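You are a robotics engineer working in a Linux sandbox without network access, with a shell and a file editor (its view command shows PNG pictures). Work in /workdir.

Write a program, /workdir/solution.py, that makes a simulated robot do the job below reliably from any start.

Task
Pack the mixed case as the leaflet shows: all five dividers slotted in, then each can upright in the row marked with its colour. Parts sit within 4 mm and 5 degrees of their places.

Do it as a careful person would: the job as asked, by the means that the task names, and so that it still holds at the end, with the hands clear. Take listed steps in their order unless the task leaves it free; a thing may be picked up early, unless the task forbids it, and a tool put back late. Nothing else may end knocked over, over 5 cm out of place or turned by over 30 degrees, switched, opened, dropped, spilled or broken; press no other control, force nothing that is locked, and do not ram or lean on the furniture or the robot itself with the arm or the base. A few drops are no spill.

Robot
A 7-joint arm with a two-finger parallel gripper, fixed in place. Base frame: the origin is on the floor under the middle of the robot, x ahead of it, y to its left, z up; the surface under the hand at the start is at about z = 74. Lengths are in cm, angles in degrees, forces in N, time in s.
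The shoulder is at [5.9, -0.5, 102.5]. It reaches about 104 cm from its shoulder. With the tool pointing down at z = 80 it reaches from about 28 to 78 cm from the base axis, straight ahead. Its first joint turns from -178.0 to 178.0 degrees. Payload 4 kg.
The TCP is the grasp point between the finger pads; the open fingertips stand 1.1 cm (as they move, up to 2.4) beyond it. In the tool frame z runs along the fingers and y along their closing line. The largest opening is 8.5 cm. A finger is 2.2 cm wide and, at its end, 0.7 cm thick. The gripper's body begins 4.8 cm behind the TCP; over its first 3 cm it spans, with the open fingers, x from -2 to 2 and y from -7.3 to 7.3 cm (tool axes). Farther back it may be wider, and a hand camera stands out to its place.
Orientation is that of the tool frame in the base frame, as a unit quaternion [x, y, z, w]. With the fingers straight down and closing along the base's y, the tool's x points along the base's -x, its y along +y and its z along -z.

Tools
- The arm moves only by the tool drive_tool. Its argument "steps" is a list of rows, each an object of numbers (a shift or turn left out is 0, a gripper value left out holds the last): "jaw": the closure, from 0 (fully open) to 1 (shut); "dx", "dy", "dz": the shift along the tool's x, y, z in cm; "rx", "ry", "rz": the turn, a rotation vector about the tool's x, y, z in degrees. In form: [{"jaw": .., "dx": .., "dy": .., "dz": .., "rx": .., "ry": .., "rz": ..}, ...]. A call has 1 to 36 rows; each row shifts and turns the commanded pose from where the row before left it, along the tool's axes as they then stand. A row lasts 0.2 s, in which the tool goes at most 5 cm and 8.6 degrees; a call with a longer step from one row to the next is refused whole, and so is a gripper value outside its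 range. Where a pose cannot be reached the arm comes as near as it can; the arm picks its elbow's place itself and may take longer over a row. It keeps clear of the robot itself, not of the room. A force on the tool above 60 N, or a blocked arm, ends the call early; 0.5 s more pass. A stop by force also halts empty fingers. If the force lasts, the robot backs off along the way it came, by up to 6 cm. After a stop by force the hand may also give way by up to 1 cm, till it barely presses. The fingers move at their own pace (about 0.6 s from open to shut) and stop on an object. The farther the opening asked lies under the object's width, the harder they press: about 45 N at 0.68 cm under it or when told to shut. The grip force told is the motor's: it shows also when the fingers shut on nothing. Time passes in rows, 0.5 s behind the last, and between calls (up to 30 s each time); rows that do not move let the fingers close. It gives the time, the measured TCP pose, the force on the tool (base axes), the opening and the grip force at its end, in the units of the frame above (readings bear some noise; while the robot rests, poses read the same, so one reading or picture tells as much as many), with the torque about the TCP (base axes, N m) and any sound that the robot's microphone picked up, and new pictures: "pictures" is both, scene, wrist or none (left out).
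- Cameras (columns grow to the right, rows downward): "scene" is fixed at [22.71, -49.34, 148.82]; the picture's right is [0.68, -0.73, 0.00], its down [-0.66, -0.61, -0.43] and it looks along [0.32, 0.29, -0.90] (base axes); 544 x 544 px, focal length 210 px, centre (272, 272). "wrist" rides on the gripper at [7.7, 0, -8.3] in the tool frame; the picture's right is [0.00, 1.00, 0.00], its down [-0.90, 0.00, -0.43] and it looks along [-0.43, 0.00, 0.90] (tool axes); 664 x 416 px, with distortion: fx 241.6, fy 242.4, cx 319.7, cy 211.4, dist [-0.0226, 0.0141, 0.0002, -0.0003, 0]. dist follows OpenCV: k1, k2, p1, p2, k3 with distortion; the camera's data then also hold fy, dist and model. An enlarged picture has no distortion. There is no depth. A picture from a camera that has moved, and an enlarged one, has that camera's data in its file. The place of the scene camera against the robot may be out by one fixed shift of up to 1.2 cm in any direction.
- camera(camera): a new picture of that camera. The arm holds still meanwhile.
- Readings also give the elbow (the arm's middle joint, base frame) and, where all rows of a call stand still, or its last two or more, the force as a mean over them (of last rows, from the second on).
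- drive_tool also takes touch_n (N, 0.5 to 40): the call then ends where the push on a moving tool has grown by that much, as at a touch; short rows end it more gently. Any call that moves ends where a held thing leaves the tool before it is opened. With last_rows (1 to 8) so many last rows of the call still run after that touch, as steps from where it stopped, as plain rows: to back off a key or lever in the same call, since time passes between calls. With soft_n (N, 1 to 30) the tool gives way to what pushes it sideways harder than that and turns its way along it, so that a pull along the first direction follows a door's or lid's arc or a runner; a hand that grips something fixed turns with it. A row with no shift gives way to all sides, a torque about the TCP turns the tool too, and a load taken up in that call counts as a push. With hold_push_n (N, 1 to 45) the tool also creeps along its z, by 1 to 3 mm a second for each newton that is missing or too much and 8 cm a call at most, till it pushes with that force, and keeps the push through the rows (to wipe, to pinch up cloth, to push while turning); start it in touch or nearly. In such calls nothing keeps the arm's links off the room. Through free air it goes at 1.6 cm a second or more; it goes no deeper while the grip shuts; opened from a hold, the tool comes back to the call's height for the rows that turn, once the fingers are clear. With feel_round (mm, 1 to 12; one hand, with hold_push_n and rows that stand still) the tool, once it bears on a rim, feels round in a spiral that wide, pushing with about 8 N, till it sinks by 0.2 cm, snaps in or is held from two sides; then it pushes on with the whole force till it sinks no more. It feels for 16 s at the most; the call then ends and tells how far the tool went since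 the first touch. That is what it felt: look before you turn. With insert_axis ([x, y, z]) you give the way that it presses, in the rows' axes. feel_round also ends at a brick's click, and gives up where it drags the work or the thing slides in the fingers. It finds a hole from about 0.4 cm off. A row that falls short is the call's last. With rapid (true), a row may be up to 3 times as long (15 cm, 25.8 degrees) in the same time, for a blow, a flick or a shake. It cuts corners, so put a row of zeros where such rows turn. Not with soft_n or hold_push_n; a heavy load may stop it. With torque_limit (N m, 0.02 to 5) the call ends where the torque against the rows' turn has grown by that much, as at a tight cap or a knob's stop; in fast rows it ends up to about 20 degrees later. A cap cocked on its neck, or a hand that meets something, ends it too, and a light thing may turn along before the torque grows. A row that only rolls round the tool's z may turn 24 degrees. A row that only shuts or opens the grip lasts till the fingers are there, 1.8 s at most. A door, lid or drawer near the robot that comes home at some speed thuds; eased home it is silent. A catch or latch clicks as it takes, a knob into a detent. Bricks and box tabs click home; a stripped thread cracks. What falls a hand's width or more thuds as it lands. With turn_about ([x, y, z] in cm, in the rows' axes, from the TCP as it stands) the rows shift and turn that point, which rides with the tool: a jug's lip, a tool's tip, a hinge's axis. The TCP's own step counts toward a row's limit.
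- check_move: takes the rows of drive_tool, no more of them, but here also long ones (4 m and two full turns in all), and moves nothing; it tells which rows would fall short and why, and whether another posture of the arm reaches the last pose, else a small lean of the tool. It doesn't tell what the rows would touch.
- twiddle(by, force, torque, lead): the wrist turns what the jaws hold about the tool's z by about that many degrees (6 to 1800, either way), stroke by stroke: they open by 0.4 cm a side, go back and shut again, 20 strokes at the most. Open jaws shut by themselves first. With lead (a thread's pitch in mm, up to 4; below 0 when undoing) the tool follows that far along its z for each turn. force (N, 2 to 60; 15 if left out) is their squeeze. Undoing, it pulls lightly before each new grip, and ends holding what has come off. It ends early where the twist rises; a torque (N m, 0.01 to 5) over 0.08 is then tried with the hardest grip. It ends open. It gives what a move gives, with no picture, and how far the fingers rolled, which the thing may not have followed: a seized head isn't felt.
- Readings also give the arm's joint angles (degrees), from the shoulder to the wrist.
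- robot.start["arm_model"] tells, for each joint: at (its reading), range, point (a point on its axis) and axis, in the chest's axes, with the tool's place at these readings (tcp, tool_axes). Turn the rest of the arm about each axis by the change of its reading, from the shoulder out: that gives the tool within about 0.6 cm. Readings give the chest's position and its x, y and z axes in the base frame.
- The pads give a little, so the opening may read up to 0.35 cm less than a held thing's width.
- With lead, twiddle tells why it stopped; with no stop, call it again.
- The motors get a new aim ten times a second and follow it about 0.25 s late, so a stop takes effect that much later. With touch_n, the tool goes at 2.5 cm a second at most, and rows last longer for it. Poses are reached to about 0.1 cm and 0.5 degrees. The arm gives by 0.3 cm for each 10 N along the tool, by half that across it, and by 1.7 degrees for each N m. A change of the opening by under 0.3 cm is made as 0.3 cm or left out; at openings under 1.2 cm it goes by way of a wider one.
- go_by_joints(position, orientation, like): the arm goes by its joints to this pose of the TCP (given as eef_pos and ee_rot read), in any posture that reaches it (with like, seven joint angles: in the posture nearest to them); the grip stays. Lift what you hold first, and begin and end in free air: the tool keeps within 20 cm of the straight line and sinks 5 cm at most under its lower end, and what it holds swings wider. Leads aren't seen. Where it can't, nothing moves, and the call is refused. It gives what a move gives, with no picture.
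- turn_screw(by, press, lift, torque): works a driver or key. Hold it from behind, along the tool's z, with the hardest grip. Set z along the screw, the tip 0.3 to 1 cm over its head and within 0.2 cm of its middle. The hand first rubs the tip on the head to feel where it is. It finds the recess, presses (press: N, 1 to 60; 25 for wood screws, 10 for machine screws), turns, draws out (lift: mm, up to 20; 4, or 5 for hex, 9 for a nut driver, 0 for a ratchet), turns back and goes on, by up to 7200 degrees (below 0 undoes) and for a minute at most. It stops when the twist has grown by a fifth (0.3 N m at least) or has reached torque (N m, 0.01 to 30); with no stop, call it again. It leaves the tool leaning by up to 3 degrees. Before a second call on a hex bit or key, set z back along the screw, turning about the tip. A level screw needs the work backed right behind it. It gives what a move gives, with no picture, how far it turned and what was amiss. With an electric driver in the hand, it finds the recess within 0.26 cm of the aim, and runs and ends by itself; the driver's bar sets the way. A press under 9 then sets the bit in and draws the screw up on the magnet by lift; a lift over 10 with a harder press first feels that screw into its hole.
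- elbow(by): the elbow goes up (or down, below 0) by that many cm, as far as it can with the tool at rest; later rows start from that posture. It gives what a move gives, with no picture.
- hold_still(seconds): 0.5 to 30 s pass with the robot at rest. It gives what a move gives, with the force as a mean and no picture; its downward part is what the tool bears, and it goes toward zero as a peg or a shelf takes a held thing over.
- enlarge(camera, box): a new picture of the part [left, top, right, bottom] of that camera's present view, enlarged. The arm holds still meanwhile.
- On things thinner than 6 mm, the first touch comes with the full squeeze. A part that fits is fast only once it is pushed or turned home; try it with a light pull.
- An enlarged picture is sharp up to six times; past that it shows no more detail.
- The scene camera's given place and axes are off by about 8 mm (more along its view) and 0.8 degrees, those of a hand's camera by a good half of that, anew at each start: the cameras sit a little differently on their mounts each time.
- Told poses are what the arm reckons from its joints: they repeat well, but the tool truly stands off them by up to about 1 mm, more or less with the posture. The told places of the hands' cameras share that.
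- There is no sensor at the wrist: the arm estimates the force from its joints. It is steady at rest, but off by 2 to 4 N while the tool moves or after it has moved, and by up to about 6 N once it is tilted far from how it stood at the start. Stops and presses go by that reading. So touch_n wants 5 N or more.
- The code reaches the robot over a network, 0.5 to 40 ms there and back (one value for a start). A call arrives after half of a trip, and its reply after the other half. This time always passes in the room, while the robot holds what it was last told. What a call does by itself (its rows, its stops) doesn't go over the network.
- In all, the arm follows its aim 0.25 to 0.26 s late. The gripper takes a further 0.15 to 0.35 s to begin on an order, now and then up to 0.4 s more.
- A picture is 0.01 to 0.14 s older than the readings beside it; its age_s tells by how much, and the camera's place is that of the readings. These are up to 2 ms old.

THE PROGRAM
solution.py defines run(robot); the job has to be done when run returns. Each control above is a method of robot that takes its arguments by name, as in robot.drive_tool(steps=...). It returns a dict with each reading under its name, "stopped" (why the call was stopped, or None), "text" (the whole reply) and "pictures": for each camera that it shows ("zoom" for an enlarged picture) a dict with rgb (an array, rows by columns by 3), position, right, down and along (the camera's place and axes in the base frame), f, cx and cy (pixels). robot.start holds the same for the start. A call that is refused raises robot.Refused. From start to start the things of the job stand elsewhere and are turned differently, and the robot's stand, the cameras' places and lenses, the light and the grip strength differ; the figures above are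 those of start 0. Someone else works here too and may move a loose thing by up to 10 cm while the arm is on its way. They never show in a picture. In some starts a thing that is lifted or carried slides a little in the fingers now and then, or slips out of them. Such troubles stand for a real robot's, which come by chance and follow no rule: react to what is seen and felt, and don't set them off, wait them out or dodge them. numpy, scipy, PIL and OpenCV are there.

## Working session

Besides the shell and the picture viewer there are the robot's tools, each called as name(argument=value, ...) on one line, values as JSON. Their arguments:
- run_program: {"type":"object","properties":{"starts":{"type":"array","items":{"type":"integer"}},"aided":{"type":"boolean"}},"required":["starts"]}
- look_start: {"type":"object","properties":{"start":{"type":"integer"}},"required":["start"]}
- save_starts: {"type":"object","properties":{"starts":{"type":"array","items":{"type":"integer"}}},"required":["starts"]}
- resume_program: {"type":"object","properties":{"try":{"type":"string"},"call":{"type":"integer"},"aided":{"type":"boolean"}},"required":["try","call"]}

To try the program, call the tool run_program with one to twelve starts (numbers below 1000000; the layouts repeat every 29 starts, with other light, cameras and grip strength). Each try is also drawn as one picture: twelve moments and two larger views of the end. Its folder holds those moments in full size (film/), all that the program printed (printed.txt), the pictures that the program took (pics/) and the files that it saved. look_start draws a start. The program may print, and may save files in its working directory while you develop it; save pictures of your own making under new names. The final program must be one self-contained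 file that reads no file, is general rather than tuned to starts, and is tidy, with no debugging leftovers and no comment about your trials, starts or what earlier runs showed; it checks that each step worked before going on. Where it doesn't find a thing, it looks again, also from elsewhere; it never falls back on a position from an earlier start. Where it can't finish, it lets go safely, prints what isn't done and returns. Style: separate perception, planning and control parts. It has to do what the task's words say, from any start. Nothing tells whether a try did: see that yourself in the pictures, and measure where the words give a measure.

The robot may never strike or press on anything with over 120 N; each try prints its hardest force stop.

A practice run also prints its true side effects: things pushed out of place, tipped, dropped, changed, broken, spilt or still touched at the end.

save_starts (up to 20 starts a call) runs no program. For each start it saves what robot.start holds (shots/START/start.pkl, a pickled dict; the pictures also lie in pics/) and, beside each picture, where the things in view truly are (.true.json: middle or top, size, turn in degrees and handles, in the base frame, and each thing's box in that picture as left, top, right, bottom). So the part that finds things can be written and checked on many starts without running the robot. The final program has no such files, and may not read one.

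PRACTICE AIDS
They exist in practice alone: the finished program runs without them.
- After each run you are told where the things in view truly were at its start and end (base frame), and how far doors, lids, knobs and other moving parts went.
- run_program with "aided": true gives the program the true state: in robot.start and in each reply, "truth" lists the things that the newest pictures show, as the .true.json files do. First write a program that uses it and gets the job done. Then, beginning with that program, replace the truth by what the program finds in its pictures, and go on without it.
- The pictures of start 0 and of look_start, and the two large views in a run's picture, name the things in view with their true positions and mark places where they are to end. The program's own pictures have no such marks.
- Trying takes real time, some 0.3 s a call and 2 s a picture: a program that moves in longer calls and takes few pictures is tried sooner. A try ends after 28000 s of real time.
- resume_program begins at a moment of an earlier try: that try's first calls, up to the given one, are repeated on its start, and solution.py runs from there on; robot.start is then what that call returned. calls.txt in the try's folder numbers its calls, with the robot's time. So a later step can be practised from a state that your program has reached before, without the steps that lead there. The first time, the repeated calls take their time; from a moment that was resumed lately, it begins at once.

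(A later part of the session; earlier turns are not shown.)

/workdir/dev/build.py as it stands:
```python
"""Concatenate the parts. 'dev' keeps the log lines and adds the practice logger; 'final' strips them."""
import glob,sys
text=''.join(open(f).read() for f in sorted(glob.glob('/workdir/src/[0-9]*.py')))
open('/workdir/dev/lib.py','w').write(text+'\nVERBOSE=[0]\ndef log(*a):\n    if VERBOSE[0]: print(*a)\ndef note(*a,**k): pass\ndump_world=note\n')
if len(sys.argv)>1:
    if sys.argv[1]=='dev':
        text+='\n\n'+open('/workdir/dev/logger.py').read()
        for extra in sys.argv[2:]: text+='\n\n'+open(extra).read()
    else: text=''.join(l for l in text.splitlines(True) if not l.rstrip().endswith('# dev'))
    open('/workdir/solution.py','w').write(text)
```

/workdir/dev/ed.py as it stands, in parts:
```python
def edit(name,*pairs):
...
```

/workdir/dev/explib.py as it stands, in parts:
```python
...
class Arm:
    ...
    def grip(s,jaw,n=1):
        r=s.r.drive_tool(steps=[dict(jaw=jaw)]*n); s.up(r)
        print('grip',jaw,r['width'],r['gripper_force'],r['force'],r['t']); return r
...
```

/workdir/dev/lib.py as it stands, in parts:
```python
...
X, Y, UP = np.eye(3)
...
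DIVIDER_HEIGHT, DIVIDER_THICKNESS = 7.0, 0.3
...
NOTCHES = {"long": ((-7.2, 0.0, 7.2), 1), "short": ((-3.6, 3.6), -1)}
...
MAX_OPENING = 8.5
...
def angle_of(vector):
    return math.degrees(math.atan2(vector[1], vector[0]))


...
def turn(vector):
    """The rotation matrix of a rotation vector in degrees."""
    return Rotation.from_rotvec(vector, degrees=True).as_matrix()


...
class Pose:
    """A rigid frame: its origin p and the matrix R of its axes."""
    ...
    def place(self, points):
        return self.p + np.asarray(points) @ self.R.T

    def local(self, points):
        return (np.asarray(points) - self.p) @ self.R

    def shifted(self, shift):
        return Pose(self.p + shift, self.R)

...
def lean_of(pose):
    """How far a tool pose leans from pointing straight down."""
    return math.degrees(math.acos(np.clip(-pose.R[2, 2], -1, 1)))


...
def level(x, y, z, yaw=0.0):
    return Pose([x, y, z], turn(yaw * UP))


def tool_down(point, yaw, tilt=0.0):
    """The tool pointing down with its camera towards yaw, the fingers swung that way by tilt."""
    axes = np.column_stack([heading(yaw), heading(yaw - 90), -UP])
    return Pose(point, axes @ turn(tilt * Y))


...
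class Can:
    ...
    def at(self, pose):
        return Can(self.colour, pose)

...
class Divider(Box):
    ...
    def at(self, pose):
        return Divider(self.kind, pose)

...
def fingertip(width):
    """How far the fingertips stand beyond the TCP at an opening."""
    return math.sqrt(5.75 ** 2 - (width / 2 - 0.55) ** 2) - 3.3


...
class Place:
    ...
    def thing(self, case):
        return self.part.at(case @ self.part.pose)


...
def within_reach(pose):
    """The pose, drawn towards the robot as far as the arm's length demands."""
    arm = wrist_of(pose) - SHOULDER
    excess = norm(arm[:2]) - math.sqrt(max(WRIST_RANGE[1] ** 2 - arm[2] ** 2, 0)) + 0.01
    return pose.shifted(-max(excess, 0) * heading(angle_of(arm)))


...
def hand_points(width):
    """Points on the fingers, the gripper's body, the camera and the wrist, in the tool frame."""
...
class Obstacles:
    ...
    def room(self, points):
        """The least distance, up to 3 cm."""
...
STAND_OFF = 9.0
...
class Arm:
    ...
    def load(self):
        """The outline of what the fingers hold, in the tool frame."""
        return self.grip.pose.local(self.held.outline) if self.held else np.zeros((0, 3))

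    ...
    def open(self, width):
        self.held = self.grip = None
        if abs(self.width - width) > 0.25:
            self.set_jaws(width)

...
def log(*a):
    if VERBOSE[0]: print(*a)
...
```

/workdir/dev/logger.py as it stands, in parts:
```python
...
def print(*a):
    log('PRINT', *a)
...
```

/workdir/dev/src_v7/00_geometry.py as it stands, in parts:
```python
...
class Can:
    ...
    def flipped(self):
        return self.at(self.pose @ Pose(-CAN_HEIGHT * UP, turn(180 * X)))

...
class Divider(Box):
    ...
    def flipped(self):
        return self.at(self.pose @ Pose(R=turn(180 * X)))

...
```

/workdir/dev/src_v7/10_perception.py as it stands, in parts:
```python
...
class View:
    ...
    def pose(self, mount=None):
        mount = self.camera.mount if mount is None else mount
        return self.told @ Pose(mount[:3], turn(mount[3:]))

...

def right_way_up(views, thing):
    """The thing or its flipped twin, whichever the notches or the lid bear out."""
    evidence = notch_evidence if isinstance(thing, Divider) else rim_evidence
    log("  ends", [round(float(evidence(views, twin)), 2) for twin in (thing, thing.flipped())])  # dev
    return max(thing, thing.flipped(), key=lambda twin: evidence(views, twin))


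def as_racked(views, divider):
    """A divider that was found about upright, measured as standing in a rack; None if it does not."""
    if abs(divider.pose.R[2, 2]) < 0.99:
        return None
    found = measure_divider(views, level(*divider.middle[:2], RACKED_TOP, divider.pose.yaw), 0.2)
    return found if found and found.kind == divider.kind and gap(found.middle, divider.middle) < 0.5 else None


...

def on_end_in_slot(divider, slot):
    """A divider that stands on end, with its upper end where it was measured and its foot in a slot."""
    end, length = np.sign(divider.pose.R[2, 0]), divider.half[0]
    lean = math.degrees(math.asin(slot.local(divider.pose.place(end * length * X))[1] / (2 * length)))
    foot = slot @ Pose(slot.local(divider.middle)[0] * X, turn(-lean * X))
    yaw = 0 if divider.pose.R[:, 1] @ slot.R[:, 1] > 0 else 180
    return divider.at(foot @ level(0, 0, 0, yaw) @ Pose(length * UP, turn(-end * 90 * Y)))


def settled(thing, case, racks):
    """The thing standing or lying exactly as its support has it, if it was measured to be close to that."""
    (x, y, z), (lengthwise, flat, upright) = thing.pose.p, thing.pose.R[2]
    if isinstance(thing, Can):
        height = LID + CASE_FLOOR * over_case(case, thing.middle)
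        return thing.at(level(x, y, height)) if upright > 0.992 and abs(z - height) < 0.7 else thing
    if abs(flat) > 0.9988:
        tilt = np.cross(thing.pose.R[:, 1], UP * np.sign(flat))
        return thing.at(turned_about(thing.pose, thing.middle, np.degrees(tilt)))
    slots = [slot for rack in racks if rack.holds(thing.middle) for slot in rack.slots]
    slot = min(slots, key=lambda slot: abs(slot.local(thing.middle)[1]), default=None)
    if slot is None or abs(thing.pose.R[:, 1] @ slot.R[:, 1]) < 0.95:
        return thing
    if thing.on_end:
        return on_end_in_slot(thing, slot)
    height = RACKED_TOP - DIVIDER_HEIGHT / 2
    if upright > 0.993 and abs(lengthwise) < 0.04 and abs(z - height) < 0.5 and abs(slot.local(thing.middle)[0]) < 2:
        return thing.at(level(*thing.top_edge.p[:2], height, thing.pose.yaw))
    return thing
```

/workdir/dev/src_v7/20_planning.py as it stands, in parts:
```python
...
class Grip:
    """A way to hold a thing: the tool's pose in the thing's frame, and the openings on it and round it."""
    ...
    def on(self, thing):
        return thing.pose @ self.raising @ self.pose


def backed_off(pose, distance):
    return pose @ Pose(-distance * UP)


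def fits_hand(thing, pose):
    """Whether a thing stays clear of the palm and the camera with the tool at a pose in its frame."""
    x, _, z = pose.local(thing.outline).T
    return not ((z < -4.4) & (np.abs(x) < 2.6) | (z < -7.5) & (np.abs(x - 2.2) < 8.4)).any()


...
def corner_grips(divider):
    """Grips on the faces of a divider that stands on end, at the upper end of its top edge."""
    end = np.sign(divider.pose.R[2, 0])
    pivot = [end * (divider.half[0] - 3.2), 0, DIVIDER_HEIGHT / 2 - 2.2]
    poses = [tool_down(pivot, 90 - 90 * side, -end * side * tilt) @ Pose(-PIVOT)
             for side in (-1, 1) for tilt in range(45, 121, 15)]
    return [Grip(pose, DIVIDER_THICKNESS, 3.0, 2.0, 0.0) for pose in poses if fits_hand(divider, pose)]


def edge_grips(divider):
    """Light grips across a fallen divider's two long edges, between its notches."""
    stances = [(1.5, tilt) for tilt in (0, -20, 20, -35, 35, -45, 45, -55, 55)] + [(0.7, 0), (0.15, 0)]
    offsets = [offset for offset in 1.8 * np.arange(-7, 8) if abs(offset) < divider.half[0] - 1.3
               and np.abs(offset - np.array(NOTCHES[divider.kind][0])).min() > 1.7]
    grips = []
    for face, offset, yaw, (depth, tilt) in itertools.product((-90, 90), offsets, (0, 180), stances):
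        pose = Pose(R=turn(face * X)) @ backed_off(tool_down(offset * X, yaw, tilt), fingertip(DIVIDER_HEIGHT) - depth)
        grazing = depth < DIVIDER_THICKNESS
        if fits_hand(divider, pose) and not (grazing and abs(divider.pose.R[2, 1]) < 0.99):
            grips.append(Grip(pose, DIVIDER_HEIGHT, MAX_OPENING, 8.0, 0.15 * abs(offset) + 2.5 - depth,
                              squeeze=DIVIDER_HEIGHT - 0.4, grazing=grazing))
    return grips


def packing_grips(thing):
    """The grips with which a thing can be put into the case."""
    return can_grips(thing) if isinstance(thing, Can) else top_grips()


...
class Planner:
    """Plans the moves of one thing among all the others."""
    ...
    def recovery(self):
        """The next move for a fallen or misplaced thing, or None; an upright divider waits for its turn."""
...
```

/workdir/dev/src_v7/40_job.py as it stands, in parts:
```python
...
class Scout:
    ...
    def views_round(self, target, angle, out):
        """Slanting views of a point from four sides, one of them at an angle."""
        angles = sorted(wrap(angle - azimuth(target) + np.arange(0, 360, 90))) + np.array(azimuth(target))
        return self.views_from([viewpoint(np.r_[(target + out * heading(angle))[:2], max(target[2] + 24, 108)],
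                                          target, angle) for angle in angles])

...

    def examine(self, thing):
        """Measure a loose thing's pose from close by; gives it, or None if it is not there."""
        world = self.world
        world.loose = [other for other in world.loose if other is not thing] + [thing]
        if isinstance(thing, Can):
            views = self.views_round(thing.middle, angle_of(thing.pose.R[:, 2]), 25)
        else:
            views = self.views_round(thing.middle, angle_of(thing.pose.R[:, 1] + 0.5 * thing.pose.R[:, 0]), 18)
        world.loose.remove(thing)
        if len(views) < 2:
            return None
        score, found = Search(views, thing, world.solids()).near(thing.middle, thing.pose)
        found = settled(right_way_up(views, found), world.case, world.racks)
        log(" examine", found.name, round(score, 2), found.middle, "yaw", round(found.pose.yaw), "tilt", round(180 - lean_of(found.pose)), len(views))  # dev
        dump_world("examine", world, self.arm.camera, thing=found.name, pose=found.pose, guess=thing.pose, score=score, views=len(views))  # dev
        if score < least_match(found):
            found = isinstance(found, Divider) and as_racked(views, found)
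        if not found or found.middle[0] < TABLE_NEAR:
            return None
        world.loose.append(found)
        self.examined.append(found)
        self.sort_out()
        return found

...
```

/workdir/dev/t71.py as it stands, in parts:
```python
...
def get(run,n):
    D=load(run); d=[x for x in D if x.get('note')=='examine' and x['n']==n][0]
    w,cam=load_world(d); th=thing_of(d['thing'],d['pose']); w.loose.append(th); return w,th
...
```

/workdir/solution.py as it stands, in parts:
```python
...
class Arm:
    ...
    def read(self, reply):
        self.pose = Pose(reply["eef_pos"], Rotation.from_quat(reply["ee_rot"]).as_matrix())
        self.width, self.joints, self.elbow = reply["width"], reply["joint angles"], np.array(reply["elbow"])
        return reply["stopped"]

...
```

```bash
cd /workdir; cat src/30_control.py; cat dev/t71.py; cat dev/hook_drop.py 2>/dev/null | head -60; cat dev/mkstate.py
```

```text
# =============================================================================
# Control
# =============================================================================

class Trouble(Exception):
    """A step did not go as planned, so the table needs a new look."""


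def between(a, b, fraction):
    change = Rotation.from_matrix(a.R.T @ b.R).as_rotvec(degrees=True)
    return Pose(a.p + fraction * (b.p - a.p), a.R @ turn(fraction * change))


def waypoints(path, step):
    """Evenly spaced poses along a path of tool poses, a step's length apart at the most."""
    shares = [max(norm(b.p - a.p) / step, angle_between(a, b) / 7.0, 1e-6) for a, b in zip(path, path[1:])]
    run = np.r_[0, np.cumsum(shares)]
    marks = np.linspace(0, run[-1], math.ceil(run[-1]) + 1)[1:]
    legs = np.minimum(np.searchsorted(run, marks), len(shares)) - 1
    return [between(path[k], path[k + 1], (mark - run[k]) / shares[k]) for k, mark in zip(legs, marks)]


def row(a, b):
    """The row that takes the tool from one pose to another."""
    change = a.inverse() @ b
    values = np.r_[change.p, Rotation.from_matrix(change.R).as_rotvec(degrees=True)]
    return dict(zip(("dx", "dy", "dz", "rx", "ry", "rz"), values.tolist()))


class Arm:
    """Moves the arm, keeps its latest readings and watches what it holds."""

    def __init__(self, robot):
        self.robot, self.camera = robot, Camera()
        self.held = self.grip = None
        self.read(robot.start)

    @property
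    def load(self):
        """The outline of what the fingers hold, in the tool frame."""
        return self.grip.pose.local(self.held.outline) if self.held else np.zeros((0, 3))

    def carried(self):
        """The held thing where it now is."""
        return self.held.at(self.pose @ self.grip.pose.inverse())

    def read(self, reply):
        self.pose = Pose(reply["eef_pos"], Rotation.from_quat(reply["ee_rot"]).as_matrix())
        self.width, self.joints, self.elbow = reply["width"], reply["joint angles"], np.array(reply["elbow"])
        return reply["stopped"]

    def look(self):
        picture = self.robot.camera(camera="wrist")["pictures"]["wrist"]
        return View(picture, self.camera, self.pose, self.width, self.pose.place(self.load))

    def drive(self, poses, step, **options):
        """Follow the poses and give the reason if the robot stopped on the way."""
        for _ in range(12):
            path = waypoints([self.pose, *poses], step)
            rows = [row(a, b) for a, b in zip([self.pose] + path, path[:36])]
            stopped = self.read(self.robot.drive_tool(steps=rows, **options))
            log("   at", self.pose.p, "err", self.pose.p - poses[-1].p, round(angle_between(self.pose, poses[-1]), 1), "w", self.width, (stopped or "")[:60])  # dev
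            slid = "left the tool" in (stopped or "")
            if self.held:
                self.check_hold(slid)
            if slid:
                poses = path[np.argmin([norm(pose.p - self.pose.p) + angle_between(pose, self.pose) for pose in path]):]
            elif stopped or len(path) <= 36:
                return stopped
            else:
                poses = path[36:]
        return "the way was not followed to its end"

    def check_hold(self, slid):
        """Notice if the held thing is gone, or if a can has slid so far that it hangs by its neck."""
        thing, grip = self.held, self.grip
        if slid:
            self.read(self.robot.hold_still(seconds=0.5))
            log("   alarm", self.width)  # dev
        if self.width < 0.5 * grip.width or self.width < grip.squeeze + 0.08:
            self.held = self.grip = None
            raise Trouble(f"the {thing.name} slipped out of the fingers")
        if isinstance(thing, Can) and self.width < grip.width - 0.4:
            neck = fingertip(self.width) - NECK_HEIGHT / 2
            self.grip = dataclasses.replace(grip, pose=grip.pose.at_height(neck), width=self.width, slide=HEADROOM)

    def near(self, pose, distance, angle):
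        return norm(self.pose.p - pose.p) < distance and angle_between(self.pose, pose) < angle

    def move(self, poses, step=4.0):
        """Follow poses through free air."""
        stopped = self.drive(poses, step)
        if not stopped and not self.near(poses[-1], 0.4, 1.5):
            stopped = self.drive(poses[-1:], step)
        if not self.near(poses[-1], 1.0, 3.0):
            raise Trouble(f"the arm did not arrive ({stopped or 'out of reach'})")

    def settle(self, pose):
        """Trim the tool's pose as finely as the arm allows."""
        for _ in range(2):
            if not self.near(pose, 0.08, 0.3):
                self.move([pose])

    def feel(self, poses, step=0.5, touch=8.0):
        """Follow poses slowly until something is touched; gives how far short of the last the tool stopped."""
        self.drive(poses, step, touch_n=touch)
        return norm(self.pose.p - poses[-1].p)

    def rise(self, height):
        return self.drive([within_reach(self.pose.at_height(max(self.pose.p[2], height)))], 4.5)

    def jump(self, pose):
        """Rise and go by the joints to a pose in free air, with the elbow up and the wrist far from its limits."""
        self.rise(112)
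        plane = azimuth(wrist_of(pose))
        posture = [plane, 30, 0, 50, 0, 100, swing_and_yaw(pose)[1] - plane]
        with contextlib.suppress(self.robot.Refused):
            self.read(self.robot.go_by_joints(position=pose.p.tolist(), like=[float(q) for q in posture],
                                              orientation=Rotation.from_matrix(pose.R).as_quat().tolist()))

    def lift_elbow(self):
        """Bring the elbow back up if it has drifted aside."""
        if abs((self.elbow - SHOULDER) @ heading(azimuth(wrist_of(self.pose)) + 90)) > 14:
            with contextlib.suppress(self.robot.Refused):
                self.read(self.robot.elbow(by=30))

    def untwist(self):
        """Take a new posture if the wrist or the shoulder has turned over."""
        plane = azimuth(wrist_of(self.pose))
        if self.joints[5] < 0 or abs(self.joints[0] - plane) > 85:
            log("   untwist", self.joints)  # dev
            self.jump(tool_down(SHOULDER + 48 * heading(plane) + 12 * UP, plane))
        self.lift_elbow()

    def set_jaws(self, width):
        self.read(self.robot.drive_tool(steps=[{"jaw": 1 - width / MAX_OPENING}]))

    def open(self, width):
        self.held = self.grip = None
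        if abs(self.width - width) > 0.25:
            self.set_jaws(width)

    def take(self, thing, grip):
        """Shut the fingers and tell whether they stopped on the thing's width."""
        self.set_jaws(grip.squeeze)
        log("   grip", self.width)  # dev
        if abs(self.width - grip.width) > min(0.4, 0.7 * grip.width) or self.width < grip.squeeze + 0.08:
            return False
        error = grip.on(thing).inverse() @ self.pose
        between_pads = Pose(error.p * [1, 0, 1], turn(Rotation.from_matrix(error.R).as_rotvec(degrees=True) * Y))
        pose = grip.pose if grip.grazing else grip.pose @ between_pads
        self.held, self.grip = thing, dataclasses.replace(grip, pose=pose)
        return True
from data import *
def get(run,n):
    D=load(run); d=[x for x in D if x.get('note')=='examine' and x['n']==n][0]
    w,cam=load_world(d); th=thing_of(d['thing'],d['pose']); w.loose.append(th); return w,th
if __name__=='__main__':
  for run,n in (('032_start149',73),('032_start156',97)):
    w,th=get(run,n); P=Planner(w,th)
    print(run,'corners in case',w.case.local(th.pose.place(th.outline[[0,2,-3,-1]])).round(1).tolist(),CASE_HALF,RIM)
    picks=P.picks(th,righting_grips); print(len(picks),[(round(c,1),g.width,g.pose.p.round(1).tolist()) for c,g in picks[:5]])
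    rooms=[]
    for g in edge_grips(th):
        tool=g.on(th); rooms.append((round(min(P.obstacles.room(tool.place(hand_points(x))) for x in (g.opening,g.width)),2),g.pose.p.round(1).tolist(),round(lean_of(tool)),reachable(tool)))
    print(sorted([r for r in rooms if r[2]<63],reverse=True)[:6])
# ---- forced drops (practice only) ----
import random as _random
CAP[:] = [1500, 2100]
_S = {}
def _frames():
    f = _sys._getframe(); out = {}
    while f: out.setdefault(f.f_code.co_name, f); f = f.f_back
    return out
def _drop(spy, name, k):
    if not _S:
        seed = int(abs(spy.start['eef_pos'][0] * 100 + spy.start['eef_pos'][1] * 7700)) + SEED
        _S.update(r=_random.Random(seed), seen=None, count=0); _S['mode'] = MODE or _S['r'].choice(['div', 'can']); log('MODE', _S['mode'])
    F = _frames()
    if _S['mode'] == 'div' and 'read_labels' in F: raise SystemError('dividers done')
    if 'fill' in F and sum(p.done for p in F['fill'].f_locals['world'].places) >= 5 + CANS: raise SystemError('cans done')
    if name != 'drive_tool' or 'carry' not in F or 'pack' not in F or _S['seen'] is F['carry']: return
    _S['seen'] = F['carry']; arm = F['carry'].f_locals['arm']; r = _S['r']
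    if isinstance(arm.held, Can) != (_S['mode'] == 'can') or r.random() > CHANCE or _S['count'] >= MOST: return
    _S['count'] += 1
    rows = [dict(x) for x in k['steps']]; n = min(int(len(rows) * r.random() ** POWER), len(rows) - 1)
    rows = rows[:n + 3]; rows[n]['jaw'] = 1 - (arm.width + 1.0) / 8.5
    reply = spy.r.drive_tool(steps=rows); spy.r.hold_still(seconds=0.5)
    log('DROP', arm.held.name, 'row', n, 'of', len(k['steps']), reply['eef_pos'])
    return dict(steps=[{'jaw': 1.0}])
HOOKS.append(_drop)
"""mkstate.py RUN N [stop_after_places]: a hook that starts with the world as it was dumped at call N."""
import json,sys
D=json.load(open(f'/workdir/runs/{sys.argv[1]}/data.json'))
d=[x for x in D if 'racks' in x and x['n']==int(sys.argv[2])][-1]
stop=int(sys.argv[3]) if len(sys.argv)>3 else 99
open('/tmp/state.py','w').write(f'''
_STATE={d!r}
def _run(robot):
    d=_STATE; P=lambda j:Pose(j['p'],j['R'])
    def T(name,p):
        a,b=name.split(); return Can(a,P(p)) if b=='can' else Divider(a,P(p))
    packer=Packer(robot); w=packer.world; cam=packer.arm.camera
    w.case=P(d['case']); cam.mount=np.array(d['mount']); cam.gains=np.array(d['gains'],np.float32)
    if d['leaflet']: w.leaflet=Box(P(d['leaflet']),[*LEAFLET_HALF+0.5,1.0],COLOURS+['card'])
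    w.racks=[Rack(P(p),n) for p,n in d['racks']]; w.loose=[T(*t) for t in d['loose']]; w.footprints=np.array(d['footprints'])
    w.places=[]
    for name,p,done in d['places']: w.places.append(Place(T(name,p))); w.places[-1].done=done
    survey=packer.scout.survey; first=[True]
    def once():
        if first: first.clear()
        else: survey()
    packer.scout.survey=once
    step=packer.step
    def limited():
        if len(w.packed())>={stop}: raise KeyboardInterrupt
        return step()
    packer.step=limited
    try: packer.work()
    except KeyboardInterrupt: log('ENOUGH')
''')
print(d.get('note'),[l[0] for l in d['loose']][-3:])
```

```bash
cd /workdir/dev; cat > tmp_e.py <<'EOF'
from ed import edit
edit('10_perception.py',
 (('def right_way_up(views, thing):','def as_racked('), '''def right_way_up(views, thing, up):
    """The thing or its flipped twin, whichever the notches or the lid bear out; in doubt the one facing up."""
    evidence = notch_evidence if isinstance(thing, Divider) else rim_evidence
    log("  ends", [round(float(evidence(views, twin)), 2) for twin in (thing, thing.flipped())], thing.pose.R[:, 2] @ up)  # dev
    return max(thing, thing.flipped(), key=lambda twin: evidence(views, twin) + 0.02 * twin.pose.R[:, 2] @ up)


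def as_racked('''),
)
EOF
cat ed.py; grep -n "DIVIDER_\|NOTCHES\|RACK_\|CASE_\|SLOT_" ../src/00_geometry.py | head -30; python3 build.py; python3 t71.py; grep -h "ends" ../runs/032_start*/log.txt | head -50
```

```text
def edit(name,*pairs):
    p='/workdir/src/'+name; s=open(p).read()
    for a,b in pairs:
        if isinstance(a,tuple):
            i=s.index(a[0]); j=s.index(a[1],i) if a[1] else len(s); s=s[:i]+b+s[j:]
        else:
            assert s.count(a)==1,(name,a,s.count(a)); s=s.replace(a,b)
    open(p,'w').write(s)
26:CASE_HALF = np.array([14.6, 11.0])
27:CASE_HEIGHT, CASE_WALL, CASE_FLOOR = 7.8, 0.3, 0.4
28:RIM = TABLE + CASE_HEIGHT
33:DIVIDER_LENGTH = {"long": 28.3, "short": 21.1}
34:DIVIDER_HEIGHT, DIVIDER_THICKNESS = 7.0, 0.3
36:NOTCHES = {"long": ((-7.2, 0.0, 7.2), 1), "short": ((-3.6, 3.6), -1)}
38:DIVIDER_PLACES = [("long", 0.0, -3.6, 0), ("long", 0.0, 3.6, 0), ("short", 0.0, 0.0, 90),
40:SEATED_TOP = TABLE + CASE_FLOOR + DIVIDER_HEIGHT
41:RACK_SPACING, RACK_LENGTH, RACK_HEIGHT, SLOT_FLOOR = 3.4, 14.0, 2.6, TABLE + 0.8
42:RACKED_TOP = SLOT_FLOOR + DIVIDER_HEIGHT
151:    return bool((np.abs(case.local(point)[:2]) < CASE_HALF + margin).all())
168:        super().__init__(pose, [RACK_LENGTH / 2, RACK_SPACING * count / 2, RACK_HEIGHT], ("card",))
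174:        offsets = RACK_SPACING * (np.arange(self.count) - (self.count - 1) / 2)
175:        return [(self.pose @ Pose(offset * Y)).at_height(SLOT_FLOOR) for offset in offsets]
231:        super().__init__(pose, [DIVIDER_LENGTH[kind] / 2, DIVIDER_THICKNESS / 2, DIVIDER_HEIGHT / 2], ("card",))
234:        self.core, self.girth = self.outline[::2], DIVIDER_THICKNESS / 2
244:        return self.pose @ Pose(DIVIDER_HEIGHT / 2 * UP)
032_start149 corners in case [[15.0, -4.5, 82.2], [13.5, -11.2, 83.3], [-11.8, 0.3, 74.5], [-13.4, -6.4, 75.6]] [14.6 11. ] 81.8
0 []
[(np.float64(0.39), [3.6, -0.9, 0.0], 18, False), (np.float64(0.39), [3.6, -0.9, 0.0], 18, False), (np.float64(0.31), [5.4, -0.9, 0.0], 18, False), (np.float64(0.31), [5.4, -0.9, 0.0], 18, False), (np.float64(0.24), [9.0, -0.9, 0.0], 18, False), (np.float64(0.24), [9.0, -0.9, 0.0], 18, False)]
032_start156 corners in case [[-12.8, 8.2, 74.6], [-12.3, 1.2, 74.7], [14.5, 10.1, 82.1], [14.9, 3.1, 82.2]] [14.6 11. ] 81.8
0 []
[(np.float64(-0.03), [-9.0, 0.9, 0.0], 15, False), (np.float64(-0.03), [-9.0, 0.9, 0.0], 15, False), (np.float64(-0.06), [10.7, 0.1, 0.0], 60, np.True_), (np.float64(-0.07), [1.9, 0.1, 0.0], 20, np.True_), (np.float64(-0.07), [1.9, 0.1, 0.0], 20, np.False_), (np.float64(-0.07), [-9.0, 0.1, 0.0], 5, np.True_)]
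 73   ends [0.43, 0.08]
 97   ends [0.06, 0.36]
121   ends [0.32, 0.06]
139   ends [0.08, 0.34]
121   ends [0.49, 0.03]
149   ends [0.08, 0.09]
193   ends [0.04, 0.05]
 73   ends [0.02, 0.48]
113   ends [0.49, 0.01]
102   ends [0.1, 0.5]
120   ends [0.49, 0.14]
 98   ends [0.06, 0.46]
 73   ends [0.04, 0.45]
108   ends [0.14, 0.08]
 73   ends [0.07, 0.09]
 98   ends [0.37, 0.04]
 97   ends [0.47, 0.03]
131   ends [0.47, 0.03]
```

```bash
cd /workdir/dev; cat > tmp_e.py <<'EOF'
from ed import edit
edit('10_perception.py',
 (('def right_way_up(views, thing):','def as_racked('), '''def right_way_up(views, thing, expected):
    """The thing or its flipped twin, whichever the notches or the lid bear out; in doubt that with the expected z."""
    evidence = notch_evidence if isinstance(thing, Divider) else rim_evidence
    log("  ends", [round(float(evidence(views, twin)), 2) for twin in (thing, thing.flipped())], round(thing.pose.R[:, 2] @ expected, 1))  # dev
    return max(thing, thing.flipped(), key=lambda twin: evidence(views, twin) + 0.025 * twin.pose.R[:, 2] @ expected)


'''),
 (('def on_end_in_slot(divider, slot):','def settled('), '''def on_end_in_slot(divider, slot):
    """A divider that was measured to be about on end, standing plumb in a slot."""
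    foot = slot @ level(slot.local(divider.middle)[0], 0, 0, 0 if divider.pose.R[:, 1] @ slot.R[:, 1] > 0 else 180)
    return divider.at(foot @ Pose(divider.half[0] * UP, turn(-np.sign(divider.pose.R[2, 0]) * 90 * Y)))


'''),
)
edit('20_planning.py',
 ('return [Grip(pose, DIVIDER_THICKNESS, 3.0, 2.0, 0.0) for pose','return [Grip(pose, DIVIDER_THICKNESS, 5.5, 2.0, 0.0) for pose'),
 (('def edge_grips(divider):','def packing_grips('), '''def edge_grips(divider):
    """Light grips across a fallen divider's two long edges, between its notches; slanting ones if it lies hollow."""
    flat = abs(divider.pose.R[2, 1]) >= 0.99
    stances = [(1.5, tilt, 0) for tilt in (0, -20, 20, -35, 35, -45, 45, -55, 55)] + [(0.7, 0, 0)]
    stances += [(0.15, 0, 0)] if flat else itertools.product([1.5], (0, -12, 12, -25, 25, -40, 40), (-14, -7, 7, 14))
    offsets = [offset for offset in 1.8 * np.arange(-7, 8) if abs(offset) < divider.half[0] - 1.3
               and np.abs(offset - np.array(NOTCHES[divider.kind][0])).min() > 1.7]
    grips = []
    for face, offset, yaw, (depth, tilt, roll) in itertools.product((-90, 90), offsets, (0, 180), stances):
        width = DIVIDER_HEIGHT * math.cos(math.radians(roll))
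        pose = Pose(R=turn((face + roll) * X)) @ backed_off(tool_down(offset * X, yaw, tilt), fingertip(width) - depth)
        if fits_hand(divider, pose):
            grips.append(Grip(pose, width, MAX_OPENING, 8.0, 0.15 * abs(offset) + 0.15 * abs(roll) + 2.5 - depth,
                              squeeze=width - 0.4, grazing=depth < DIVIDER_THICKNESS))
    return grips


'''),
)
edit('40_job.py',
 (('    def examine(self, thing):','        world.loose.remove(thing)\n        if len(views) < 2'), '''    def examine(self, thing):
        """Measure a loose thing's pose from close by; gives it, or None if it is not there."""
        world, axes = self.world, thing.pose.R
        expected = axes[:, 2] * (thing in world.loose)
        world.loose = [other for other in world.loose if other is not thing] + [thing]
        if isinstance(thing, Can):
            views = self.views_round(thing.middle, angle_of(axes[:, 2]), 25)
        elif thing.on_end:
            views = self.views_round(thing.middle, angle_of(axes[:, 1] + 0.6 * axes[:, 2]), 26)
        else:
            views = self.views_round(thing.middle, angle_of(axes[:, 1] + 0.5 * axes[:, 0]), 18)
'''),
 ('right_way_up(views, found)','right_way_up(views, found, expected)'),
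 ('max(target[2] + 24, 108)','max(target[2] + 20, 108)'),
)
EOF
python3 tmp_e.py && python3 build.py && cat > t72.py <<'EOF'
from t71 import *
import time
for run,n in (('032_start149',73),('032_start156',97)):
    w,th=get(run,n); P=Planner(w,th); t=time.time()
    picks=P.picks(th,righting_grips); print(run,len(picks),round(time.time()-t,1),[(round(c,1),round(g.width,2),g.pose.p.round(1).tolist(),round(lean_of(g.on(th)))) for c,g in picks[:6]])
    t=time.time(); m=P.recovery(); print(round(time.time()-t,1), m and (m.way,m.grip.width,m.grip.pose.p.round(1),m.pose.p.round(1),m.pose.R[2].round(2)))
EOF
python3 t72.py
```

```text
032_start149 6 0.6 [(np.float64(4.3), 6.95, [3.6, -0.1, -0.0], 32), (np.float64(4.9), 6.79, [1.9, -0.2, -0.0], 47), (np.float64(4.9), 6.79, [1.8, -0.2, -0.0], 36), (np.float64(4.9), 6.79, [1.8, -0.2, -0.0], 36), (np.float64(6.1), 6.79, [3.6, -0.2, -0.0], 36), (np.float64(6.1), 6.79, [3.7, -0.2, -0.0], 47)]
1.6 ('carry', 6.947823061489254, array([ 3.6, -0.1, -0. ]), array([44.6,  9.7, 82. ]), array([ 0., -1.,  0.]))
032_start156 0 0.4 []
0.4 None
```

```bash
cd /workdir/dev; cat > t73.py <<'EOF'
from t71 import *
w,th=get('032_start156',97); P=Planner(w,th); divider=th
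res=[]
for face,offset,yaw,depth,tilt,roll,aside in itertools.product((-90,90),[-12.6,-10.8,-9,-5.4,-3.6,-1.8,1.8,3.6,5.4,9,10.8,12.6],(0,180),(1.5,1.0),(0,-12,12,-25,25,-40,40),(0,-7,7,-14,14,-22,22),(0,-.4,.4)):
    width = DIVIDER_HEIGHT * math.cos(math.radians(roll))
    pose = Pose(R=turn((face + roll) * X)) @ backed_off(tool_down(offset * X, yaw, tilt), fingertip(width) - depth)
    g=Grip(pose,width,8.5,8,0,raising=Pose(aside*UP)); tool=g.on(th)
    if lean_of(tool)>63 or not fits_hand(th,pose): continue
    r=min(P.obstacles.room(backed_off(tool,d).place(hand_points(x))) for d,x in ((0,8.5),(0,round(width,1)),(2.5,8.5),(5,8.5)))
    res.append((round(r,2),offset,depth,tilt,roll,aside,round(lean_of(tool)),all(map(reachable, (tool, tool.shifted(3 * UP), within_reach(backed_off(tool, STAND_OFF)))))))
res.sort(reverse=True)
for r in res[:12]: print(r)
print()
for r in [r for r in res if r[-1]][:14]: print(r)
EOF
python3 t73.py
```

```text
(np.float64(0.58), 10.8, 1.0, 0, 22, 0.4, 26, True)
(np.float64(0.58), 10.8, 1.0, 0, 22, 0.4, 26, False)
(np.float64(0.49), 10.8, 1.0, 12, 22, 0.4, 21, False)
(np.float64(0.49), 10.8, 1.0, -12, 22, 0.4, 21, True)
(np.float64(0.46), 10.8, 1.0, 12, 22, 0.4, 35, True)
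(np.float64(0.46), 10.8, 1.0, -12, 22, 0.4, 35, False)
(np.float64(0.46), 9, 1.0, 12, 22, 0.4, 21, False)
(np.float64(0.46), 9, 1.0, -12, 22, 0.4, 21, True)
(np.float64(0.3), 10.8, 1.0, 25, 22, 0.4, 46, True)
(np.float64(0.3), 10.8, 1.0, -25, 22, 0.4, 46, False)
(np.float64(0.28), 9, 1.0, 25, 22, 0.4, 22, False)
(np.float64(0.28), 9, 1.0, -25, 22, 0.4, 22, True)

(np.float64(0.58), 10.8, 1.0, 0, 22, 0.4, 26, True)
(np.float64(0.49), 10.8, 1.0, -12, 22, 0.4, 21, True)
(np.float64(0.46), 10.8, 1.0, 12, 22, 0.4, 35, True)
(np.float64(0.46), 9, 1.0, -12, 22, 0.4, 21, True)
(np.float64(0.3), 10.8, 1.0, 25, 22, 0.4, 46, True)
(np.float64(0.28), 9, 1.0, -25, 22, 0.4, 22, True)
(np.float64(0.26), 9, 1.0, 0, 22, 0.4, 26, True)
(np.float64(0.2), 10.8, 1.0, 0, 22, 0, 26, True)
(np.float64(0.18), 10.8, 1.5, 0, 22, 0.4, 26, True)
(np.float64(0.18), 10.8, 1.5, -12, 22, 0.4, 21, True)
(np.float64(0.16), 10.8, 1.0, 40, 22, 0.4, 59, True)
(np.float64(0.14), 10.8, 1.0, -12, 22, 0, 21, True)
(np.float64(0.14), 9, 1.0, 0, 22, 0, 26, True)
(np.float64(0.13), 5.4, 1.0, 0, 22, 0.4, 26, True)
```

```bash
cd /workdir/dev; grep -v "   at \|PROBE" ../runs/032_start148/log.txt | sed -n '/DROP/,$p' | cut -c1-200 | head -40; echo; grep -v "   at \|PROBE" ../runs/032_start149/log.txt | sed -n '/DROP/,$p' | cut -c1-200 | head -14; python3 - <<'EOF'
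import json
for r in ('032_start148','032_start149'):
    D=json.load(open(f'/workdir/runs/{r}/data.json'))
    print([(x['n'],x.get('note')) for x in D if 'racks' in x][:12])
EOF
sed -n 118,145p ../runs/032_start148/calls.txt | cut -c1-110
```

```text
 85 DROP short divider row 8 of 16 [41.96, -14.9, 91.77]
 86 PRINT Looking again: the short divider slipped out of the fingers.
103   case [42.04 -7.61] 3.93 found [187. 169.] of [187. 224.] lids 0
113   case [42.02 -7.67] 3.96 found [372. 599.] of [372. 765.] lids 0
113   seated? [0.   0.08] -0.09
113   seated? [0.08 0.  ] -0.04
113   seated? [0.   0.08] -0.2
113   seated? [0.05 0.  ] 0.08
113   seated? [0.08 0.  ] -0.05
113   seated? [0. 0.] 0.1
113   seated? [0.   0.03] -0.03
113   seated? [0.03 0.  ] -0.2
113   seated? [0. 0.] 0.09
113   seated? [0. 0.] -0.0
113   seated? [0.08 0.  ] -0.14
113   seated? [0.05 0.  ] -0.09
113   seated? [0.05 0.  ] -0.13
113   seated? [0.05 0.  ] -0.15
113   seated? [0.05 0.  ] 0.08
113  search short divider [(np.float64(0.45), array([ 44.73, -14.5 ,  81.94])), (np.float64(0.03), array([23.96, 44.58, 91.96])), (np.float64(0.02), array([40.2 , 45.49, 87.27])), (np.float64(0.01), a
121   ends [0.49, 0.03]
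121  examine short divider 0.51 [ 44.67 -14.53  81.83] yaw -47 tilt 92 4
121 survey [42.02 -7.67] 3.96 [-0.21  0.31  1.05  0.22  0.03  0.05] [ 76.88 -12.28  86.86] [1, 1, 0, 0, 0] strays [('short divider', array([ 44.67, -14.53,  81.83]))] missing []
121 RIGHT short divider [ 44.67 -14.53  81.83]
125   rack 1.0 [ 0.   -0.19  0.  ] -0.01
125  pick carry short divider [ 44.67 -14.53  81.83] grip [ 5.32 -0.11  0.  ] 7.0 8.5 False 1.81 tool (array([-28.66, -24.75,   0.  ]), -46.40831429476543) -> [47.15 14.25 85.35] [-1.  0.  0.] (array(
129    grip 7.0
136  SEAT -0.12
139 RIGHT short divider [47.15 14.25 85.35]
149   ends [0.08, 0.09]
149  examine short divider 0.25 [47.3  13.63 85.33] yaw -90 tilt 90 4
153   rack 1.0 [ 0.01 -0.06  0.  ] -0.36
153  pick tip short divider [47.3  13.63 85.33] grip [9.57 0.   1.9 ] 0.3 3.0 False 0.0 tool (array([  3.36, -14.99,   0.  ]), -0.14345019366262335) -> [49.67 14.2  78.3 ] [0. 0. 1.] (array([ 0.08, 75
158 PRINT Looking again: the short divider is not where it was seen.
175   case [42.03 -8.93] 1.62 found [188. 221.] of [188. 229.] lids 0
185   case [42.02 -8.93] 1.71 found [372. 761.] of [372. 772.] lids 0
185   seated? [0. 0.] -0.22
185   seated? [0.03 0.  ] -0.14
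185   seated? [0. 0.] -0.26
185   seated? [0. 0.] -0.32

 37 DROP long divider row 16 of 20 [47.52, 3.8, 91.91]
 38 PRINT Looking again: the long divider slipped out of the fingers.
 55   case [44.01  2.54] 85.19 found [ 69. 369.] of [ 78. 384.] lids 0
 65   case [44.02  2.51] 85.16 found [199. 880.] of [231. 912.] lids 0
 65   seated? [0.02 0.  ] -0.01
 65   seated? [0.1 0. ] 0.15
 65   seated? [0.06 0.  ] -0.12
 65   seated? [0.06 0.  ] 0.04
 65   seated? [0.1 0. ] 0.13
 65   seated? [0.02 0.  ] 0.52
 65   seated? [0. 0.] 0.53
 65   seated? [0.02 0.  ] 0.49
 65   seated? [0. 0.] 0.53
 65   seated? [0.02 0.  ] 0.47
[(26, 'survey'), (121, 'examine'), (121, 'survey'), (121, 'right'), (139, 'right'), (149, 'examine'), (193, 'examine'), (193, 'survey'), (193, 'right'), (290, 'survey'), (356, 'survey'), (409, 'survey')]
[(26, 'survey'), (73, 'examine'), (73, 'survey'), (73, 'right'), (113, 'examine'), (113, 'survey'), (113, 'right')]
118 244.8 s drive_tool
119 244.8 s camera
120 248.0 s drive_tool
121 248.0 s camera
122 251.2 s drive_tool
123 251.2 s camera
124 254.7 s drive_tool
125 254.7 s camera
126 260.7 s drive_tool
127 260.7 s camera
128 264.1 s drive_tool
129 264.9 s drive_tool
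130 267.9 s drive_tool
131 269.2 s drive_tool
132 270.9 s drive_tool
133 276.4 s drive_tool
134 277.3 s drive_tool
135 280.5 s drive_tool
136 283.0 s drive_tool
137 284.5 s drive_tool
138 285.7 s drive_tool
139 286.8 s drive_tool
140 288.1 s drive_tool
141 289.0 s drive_tool
142 290.1 s drive_tool
143 292.1 s elbow
144 294.4 s drive_tool
145 294.4 s camera
```

```bash
cd /workdir/dev; python3 mkstate.py 032_start148 139 3 && python3 build.py dev /tmp/state.py
```

```text
right ['short divider', 'short divider', 'short divider']
```

resume_program(try="032_start148", call=141)

```text
start 148: the program ran to its end; ended at 490 s after 102 calls; force stops 0; side effects: none; picture: runs/033_start148/film.png
truly, at the start (base frame, cm): can case middle [42.2, -7.2, 77.9], turned 4.0 degrees; long divider middle [49.8, 14.6, 78.3], turned 0.0 degrees; long divider middle [49.8, 11.2, 78.3], turned 0.0 degrees; short divider middle [42.0, -27.6, 78.3], turned 1.0 degrees; short divider middle [42.0, -31.0, 78.3], turned 1.0 degrees; short divider middle [42.1, -34.4, 78.3], turned 1.0 degrees; pale ale can middle [26.9, 42.9, 81.8], turned 57.0 degrees; pale ale can middle [44.1, 42.9, 81.8], turned 2.0 degrees; pale ale can middle [57.7, 35.3, 81.8], turned -43.0 degrees; lager can middle [28.4, 33.0, 81.8], turned -85.0 degrees; lager can middle [45.8, 29.0, 81.8], turned -4.0 degrees; lager can middle [57.4, 24.0, 81.8], turned 32.0 degrees; red ale can middle [27.7, -43.8, 81.8], turned -68.0 degrees; red ale can middle [42.0, -44.3, 81.8], turned -133.0 degrees; red ale can middle [60.0, -32.2, 81.8], turned 43.0 degrees; stout can middle [32.9, -54.3, 81.8], turned 172.0 degrees
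truly, at the end (base frame, cm): can case middle [42.2, -9.1, 77.9], turned 2.0 degrees; long divider middle [42.0, -5.5, 77.9], turned 2.0 degrees; long divider middle [42.2, -12.7, 77.9], turned 2.0 degrees; short divider middle [49.7, 14.1, 78.3], turned -1.0 degrees; short divider middle [42.2, -9.1, 77.9], turned -88.0 degrees; short divider middle [42.1, -34.5, 78.3], turned 1.0 degrees; pale ale can middle [26.9, 42.9, 81.8], turned 57.0 degrees; pale ale can middle [44.1, 42.9, 81.8], turned 2.0 degrees; pale ale can middle [57.7, 35.3, 81.8], turned -43.0 degrees; lager can middle [28.4, 33.0, 81.8], turned -85.0 degrees; lager can middle [45.8, 29.0, 81.8], turned -4.0 degrees; lager can middle [57.4, 24.0, 81.8], turned 32.0 degrees; red ale can middle [27.7, -43.8, 81.8], turned -68.0 degrees; red ale can middle [42.0, -44.3, 81.8], turned -133.0 degrees; red ale can middle [60.0, -32.2, 81.8], turned 43.0 degrees; stout can middle [32.9, -54.3, 81.8], turned 172.0 degrees
```

```bash
cd /workdir/dev; grep -v "   at \|PROBE\|seated?" ../runs/033_start148/log.txt | cut -c1-170 | head -30; python3 mkstate.py 032_start149 73 1 && python3 build.py dev /tmp/state.py
```

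```text
  0 RIGHT short divider [47.15 14.25 85.35]
 10   ends [0.04, 0.04] 1.0
 10  examine short divider 0.32 [47.19 14.25 85.35] yaw 0 tilt 90 4
 14   rack 1.0 [ 0.01 -0.05  0.  ] -0.31
 14  pick tip short divider [47.19 14.25 85.35] grip [-9.57  0.    1.9 ] 0.3 5.5 False 0.0 tool (array([-0.08, 15.  ,  0.  ]), 0.2991374165528633) -> [49.66 14.21 78.3 ] 
 19    grip 0.33
 27  SEAT -1.02
 30 FILL short divider [0. 0.]
 35  pick carry short divider [49.56 14.08 78.3 ] grip [0.   0.   2.94] 0.3 2.0 False 0.0 tool (array([ 0., -0.,  0.]), -0.18767699187752385) -> [42.02 -7.67 77.9 ] [0. 0
 40    grip 0.29
 43   case in place -0.05
 43 PRINT Looking again: the case is no longer where it was.
 48  SEAT -0.06
 68   case [42.06 -8.92] 1.71 found [189. 221.] of [189. 229.] lids 0
 78   case [42.03 -8.92] 1.7 found [365. 763.] of [373. 771.] lids 0
 78 survey [42.03 -8.92] 1.7 [-0.21  0.31  1.05  0.22  0.03  0.05] [ 76.88 -12.28  86.86] [1, 1, 0, 0, 0] strays [] missing []
 78 FILL short divider [0. 0.]
 82  pick carry short divider [ 42.   -31.15  78.3 ] grip [0.   0.   2.94] 0.3 2.0 False 0.0 tool (array([ 0., -0.,  0.]), 1.020101191964251) -> [42.03 -8.92 77.9 ] [0. 0
 87    grip 0.29
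 90   case in place 0.38
 94  SEAT -0.01
102   case [42.04 -9.17] 1.85 found [ 80. 223.] of [ 80. 223.] lids 0
102 ENOUGH
102 END 489.7 cpu 10 pics 26
right ['short divider', 'long divider', 'long divider']
```

resume_program(try="032_start149", call=75)

```text
start 149: the program ran to its end; ended at 366 s after 102 calls; force stops 0; side effects: none; picture: runs/034_start149/film.png
truly, at the start (base frame, cm): can case middle [44.0, 2.6, 77.9], turned -95.0 degrees; long divider middle [44.5, 29.8, 78.3], turned 5.0 degrees; long divider middle [44.8, 26.5, 78.3], turned 5.0 degrees; short divider middle [45.5, -17.4, 78.3], turned 0.0 degrees; short divider middle [45.5, -20.8, 78.3], turned 0.0 degrees; short divider middle [45.5, -24.2, 78.3], turned 0.0 degrees; pale ale can middle [34.1, 51.9, 81.8], turned -123.0 degrees; pale ale can middle [46.3, 49.5, 81.8], turned -19.0 degrees; pale ale can middle [76.2, 41.7, 81.8], turned 16.0 degrees; lager can middle [30.6, 37.2, 81.8], turned 149.0 degrees; lager can middle [44.8, 39.3, 81.8], turned 97.0 degrees; lager can middle [65.2, 29.9, 81.8], turned 75.0 degrees; red ale can middle [33.7, -31.9, 81.8], turned -159.0 degrees; red ale can middle [63.9, -10.3, 81.8], turned 109.0 degrees; red ale can middle [66.9, -26.0, 81.8], turned -28.0 degrees; stout can middle [34.2, -43.3, 81.8], turned -74.0 degrees
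truly, at the end (base frame, cm): can case middle [44.0, 2.5, 77.9], turned -95.0 degrees; long divider middle [45.5, 29.5, 78.3], turned 4.0 degrees; long divider middle [47.6, 2.2, 77.9], turned -95.0 degrees; short divider middle [45.5, -17.4, 78.3], turned 0.0 degrees; short divider middle [45.5, -20.8, 78.3], turned 0.0 degrees; short divider middle [45.5, -24.2, 78.3], turned 0.0 degrees; pale ale can middle [34.1, 51.9, 81.8], turned -123.0 degrees; pale ale can middle [46.3, 49.5, 81.8], turned -19.0 degrees; pale ale can middle [76.2, 41.7, 81.8], turned 16.0 degrees; lager can middle [30.6, 37.2, 81.8], turned 149.0 degrees; lager can middle [44.8, 39.3, 81.8], turned 97.0 degrees; lager can middle [65.2, 29.9, 81.8], turned 75.0 degrees; red ale can middle [33.7, -31.9, 81.8], turned -159.0 degrees; red ale can middle [63.9, -10.3, 81.8], turned 109.0 degrees; red ale can middle [66.9, -26.0, 81.8], turned -28.0 degrees; stout can middle [34.2, -43.3, 81.8], turned -74.0 degrees
```

```bash
cd /workdir; rm -rf dev/src_v8; cp -r src dev/src_v8; python3 dev/build.py final; awk 'length>120' solution.py; python3 -c "import solution; print('ok')"; wc -l solution.py; grep -n "log(\|note(\|dump_world\|# dev\|open(\"" solution.py | grep -v "np.log\|arm.open\|def open" | head; python3 - <<'EOF'
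import ast,re
s=open('/workdir/solution.py').read(); t=ast.parse(s)
names=set()
for n in ast.walk(t):
    if isinstance(n,(ast.FunctionDef,ast.ClassDef)): names.add(n.name)
for n in t.body:
    if isinstance(n,ast.Assign):
        for x in ast.walk(n):
            if isinstance(x,ast.Name) and isinstance(x.ctx,ast.Store): names.add(x.id)
    if isinstance(n,(ast.Import,ast.ImportFrom)):
        for a in n.names: names.add(a.asname or a.name)
print('unused',[n for n in names if len(re.findall(r'\b'+n+r'\b',s))<2])
EOF
cp solution.py dev/solution_035.py
```

```text
ok
2422 solution.py
unused ['__matmul__']
```

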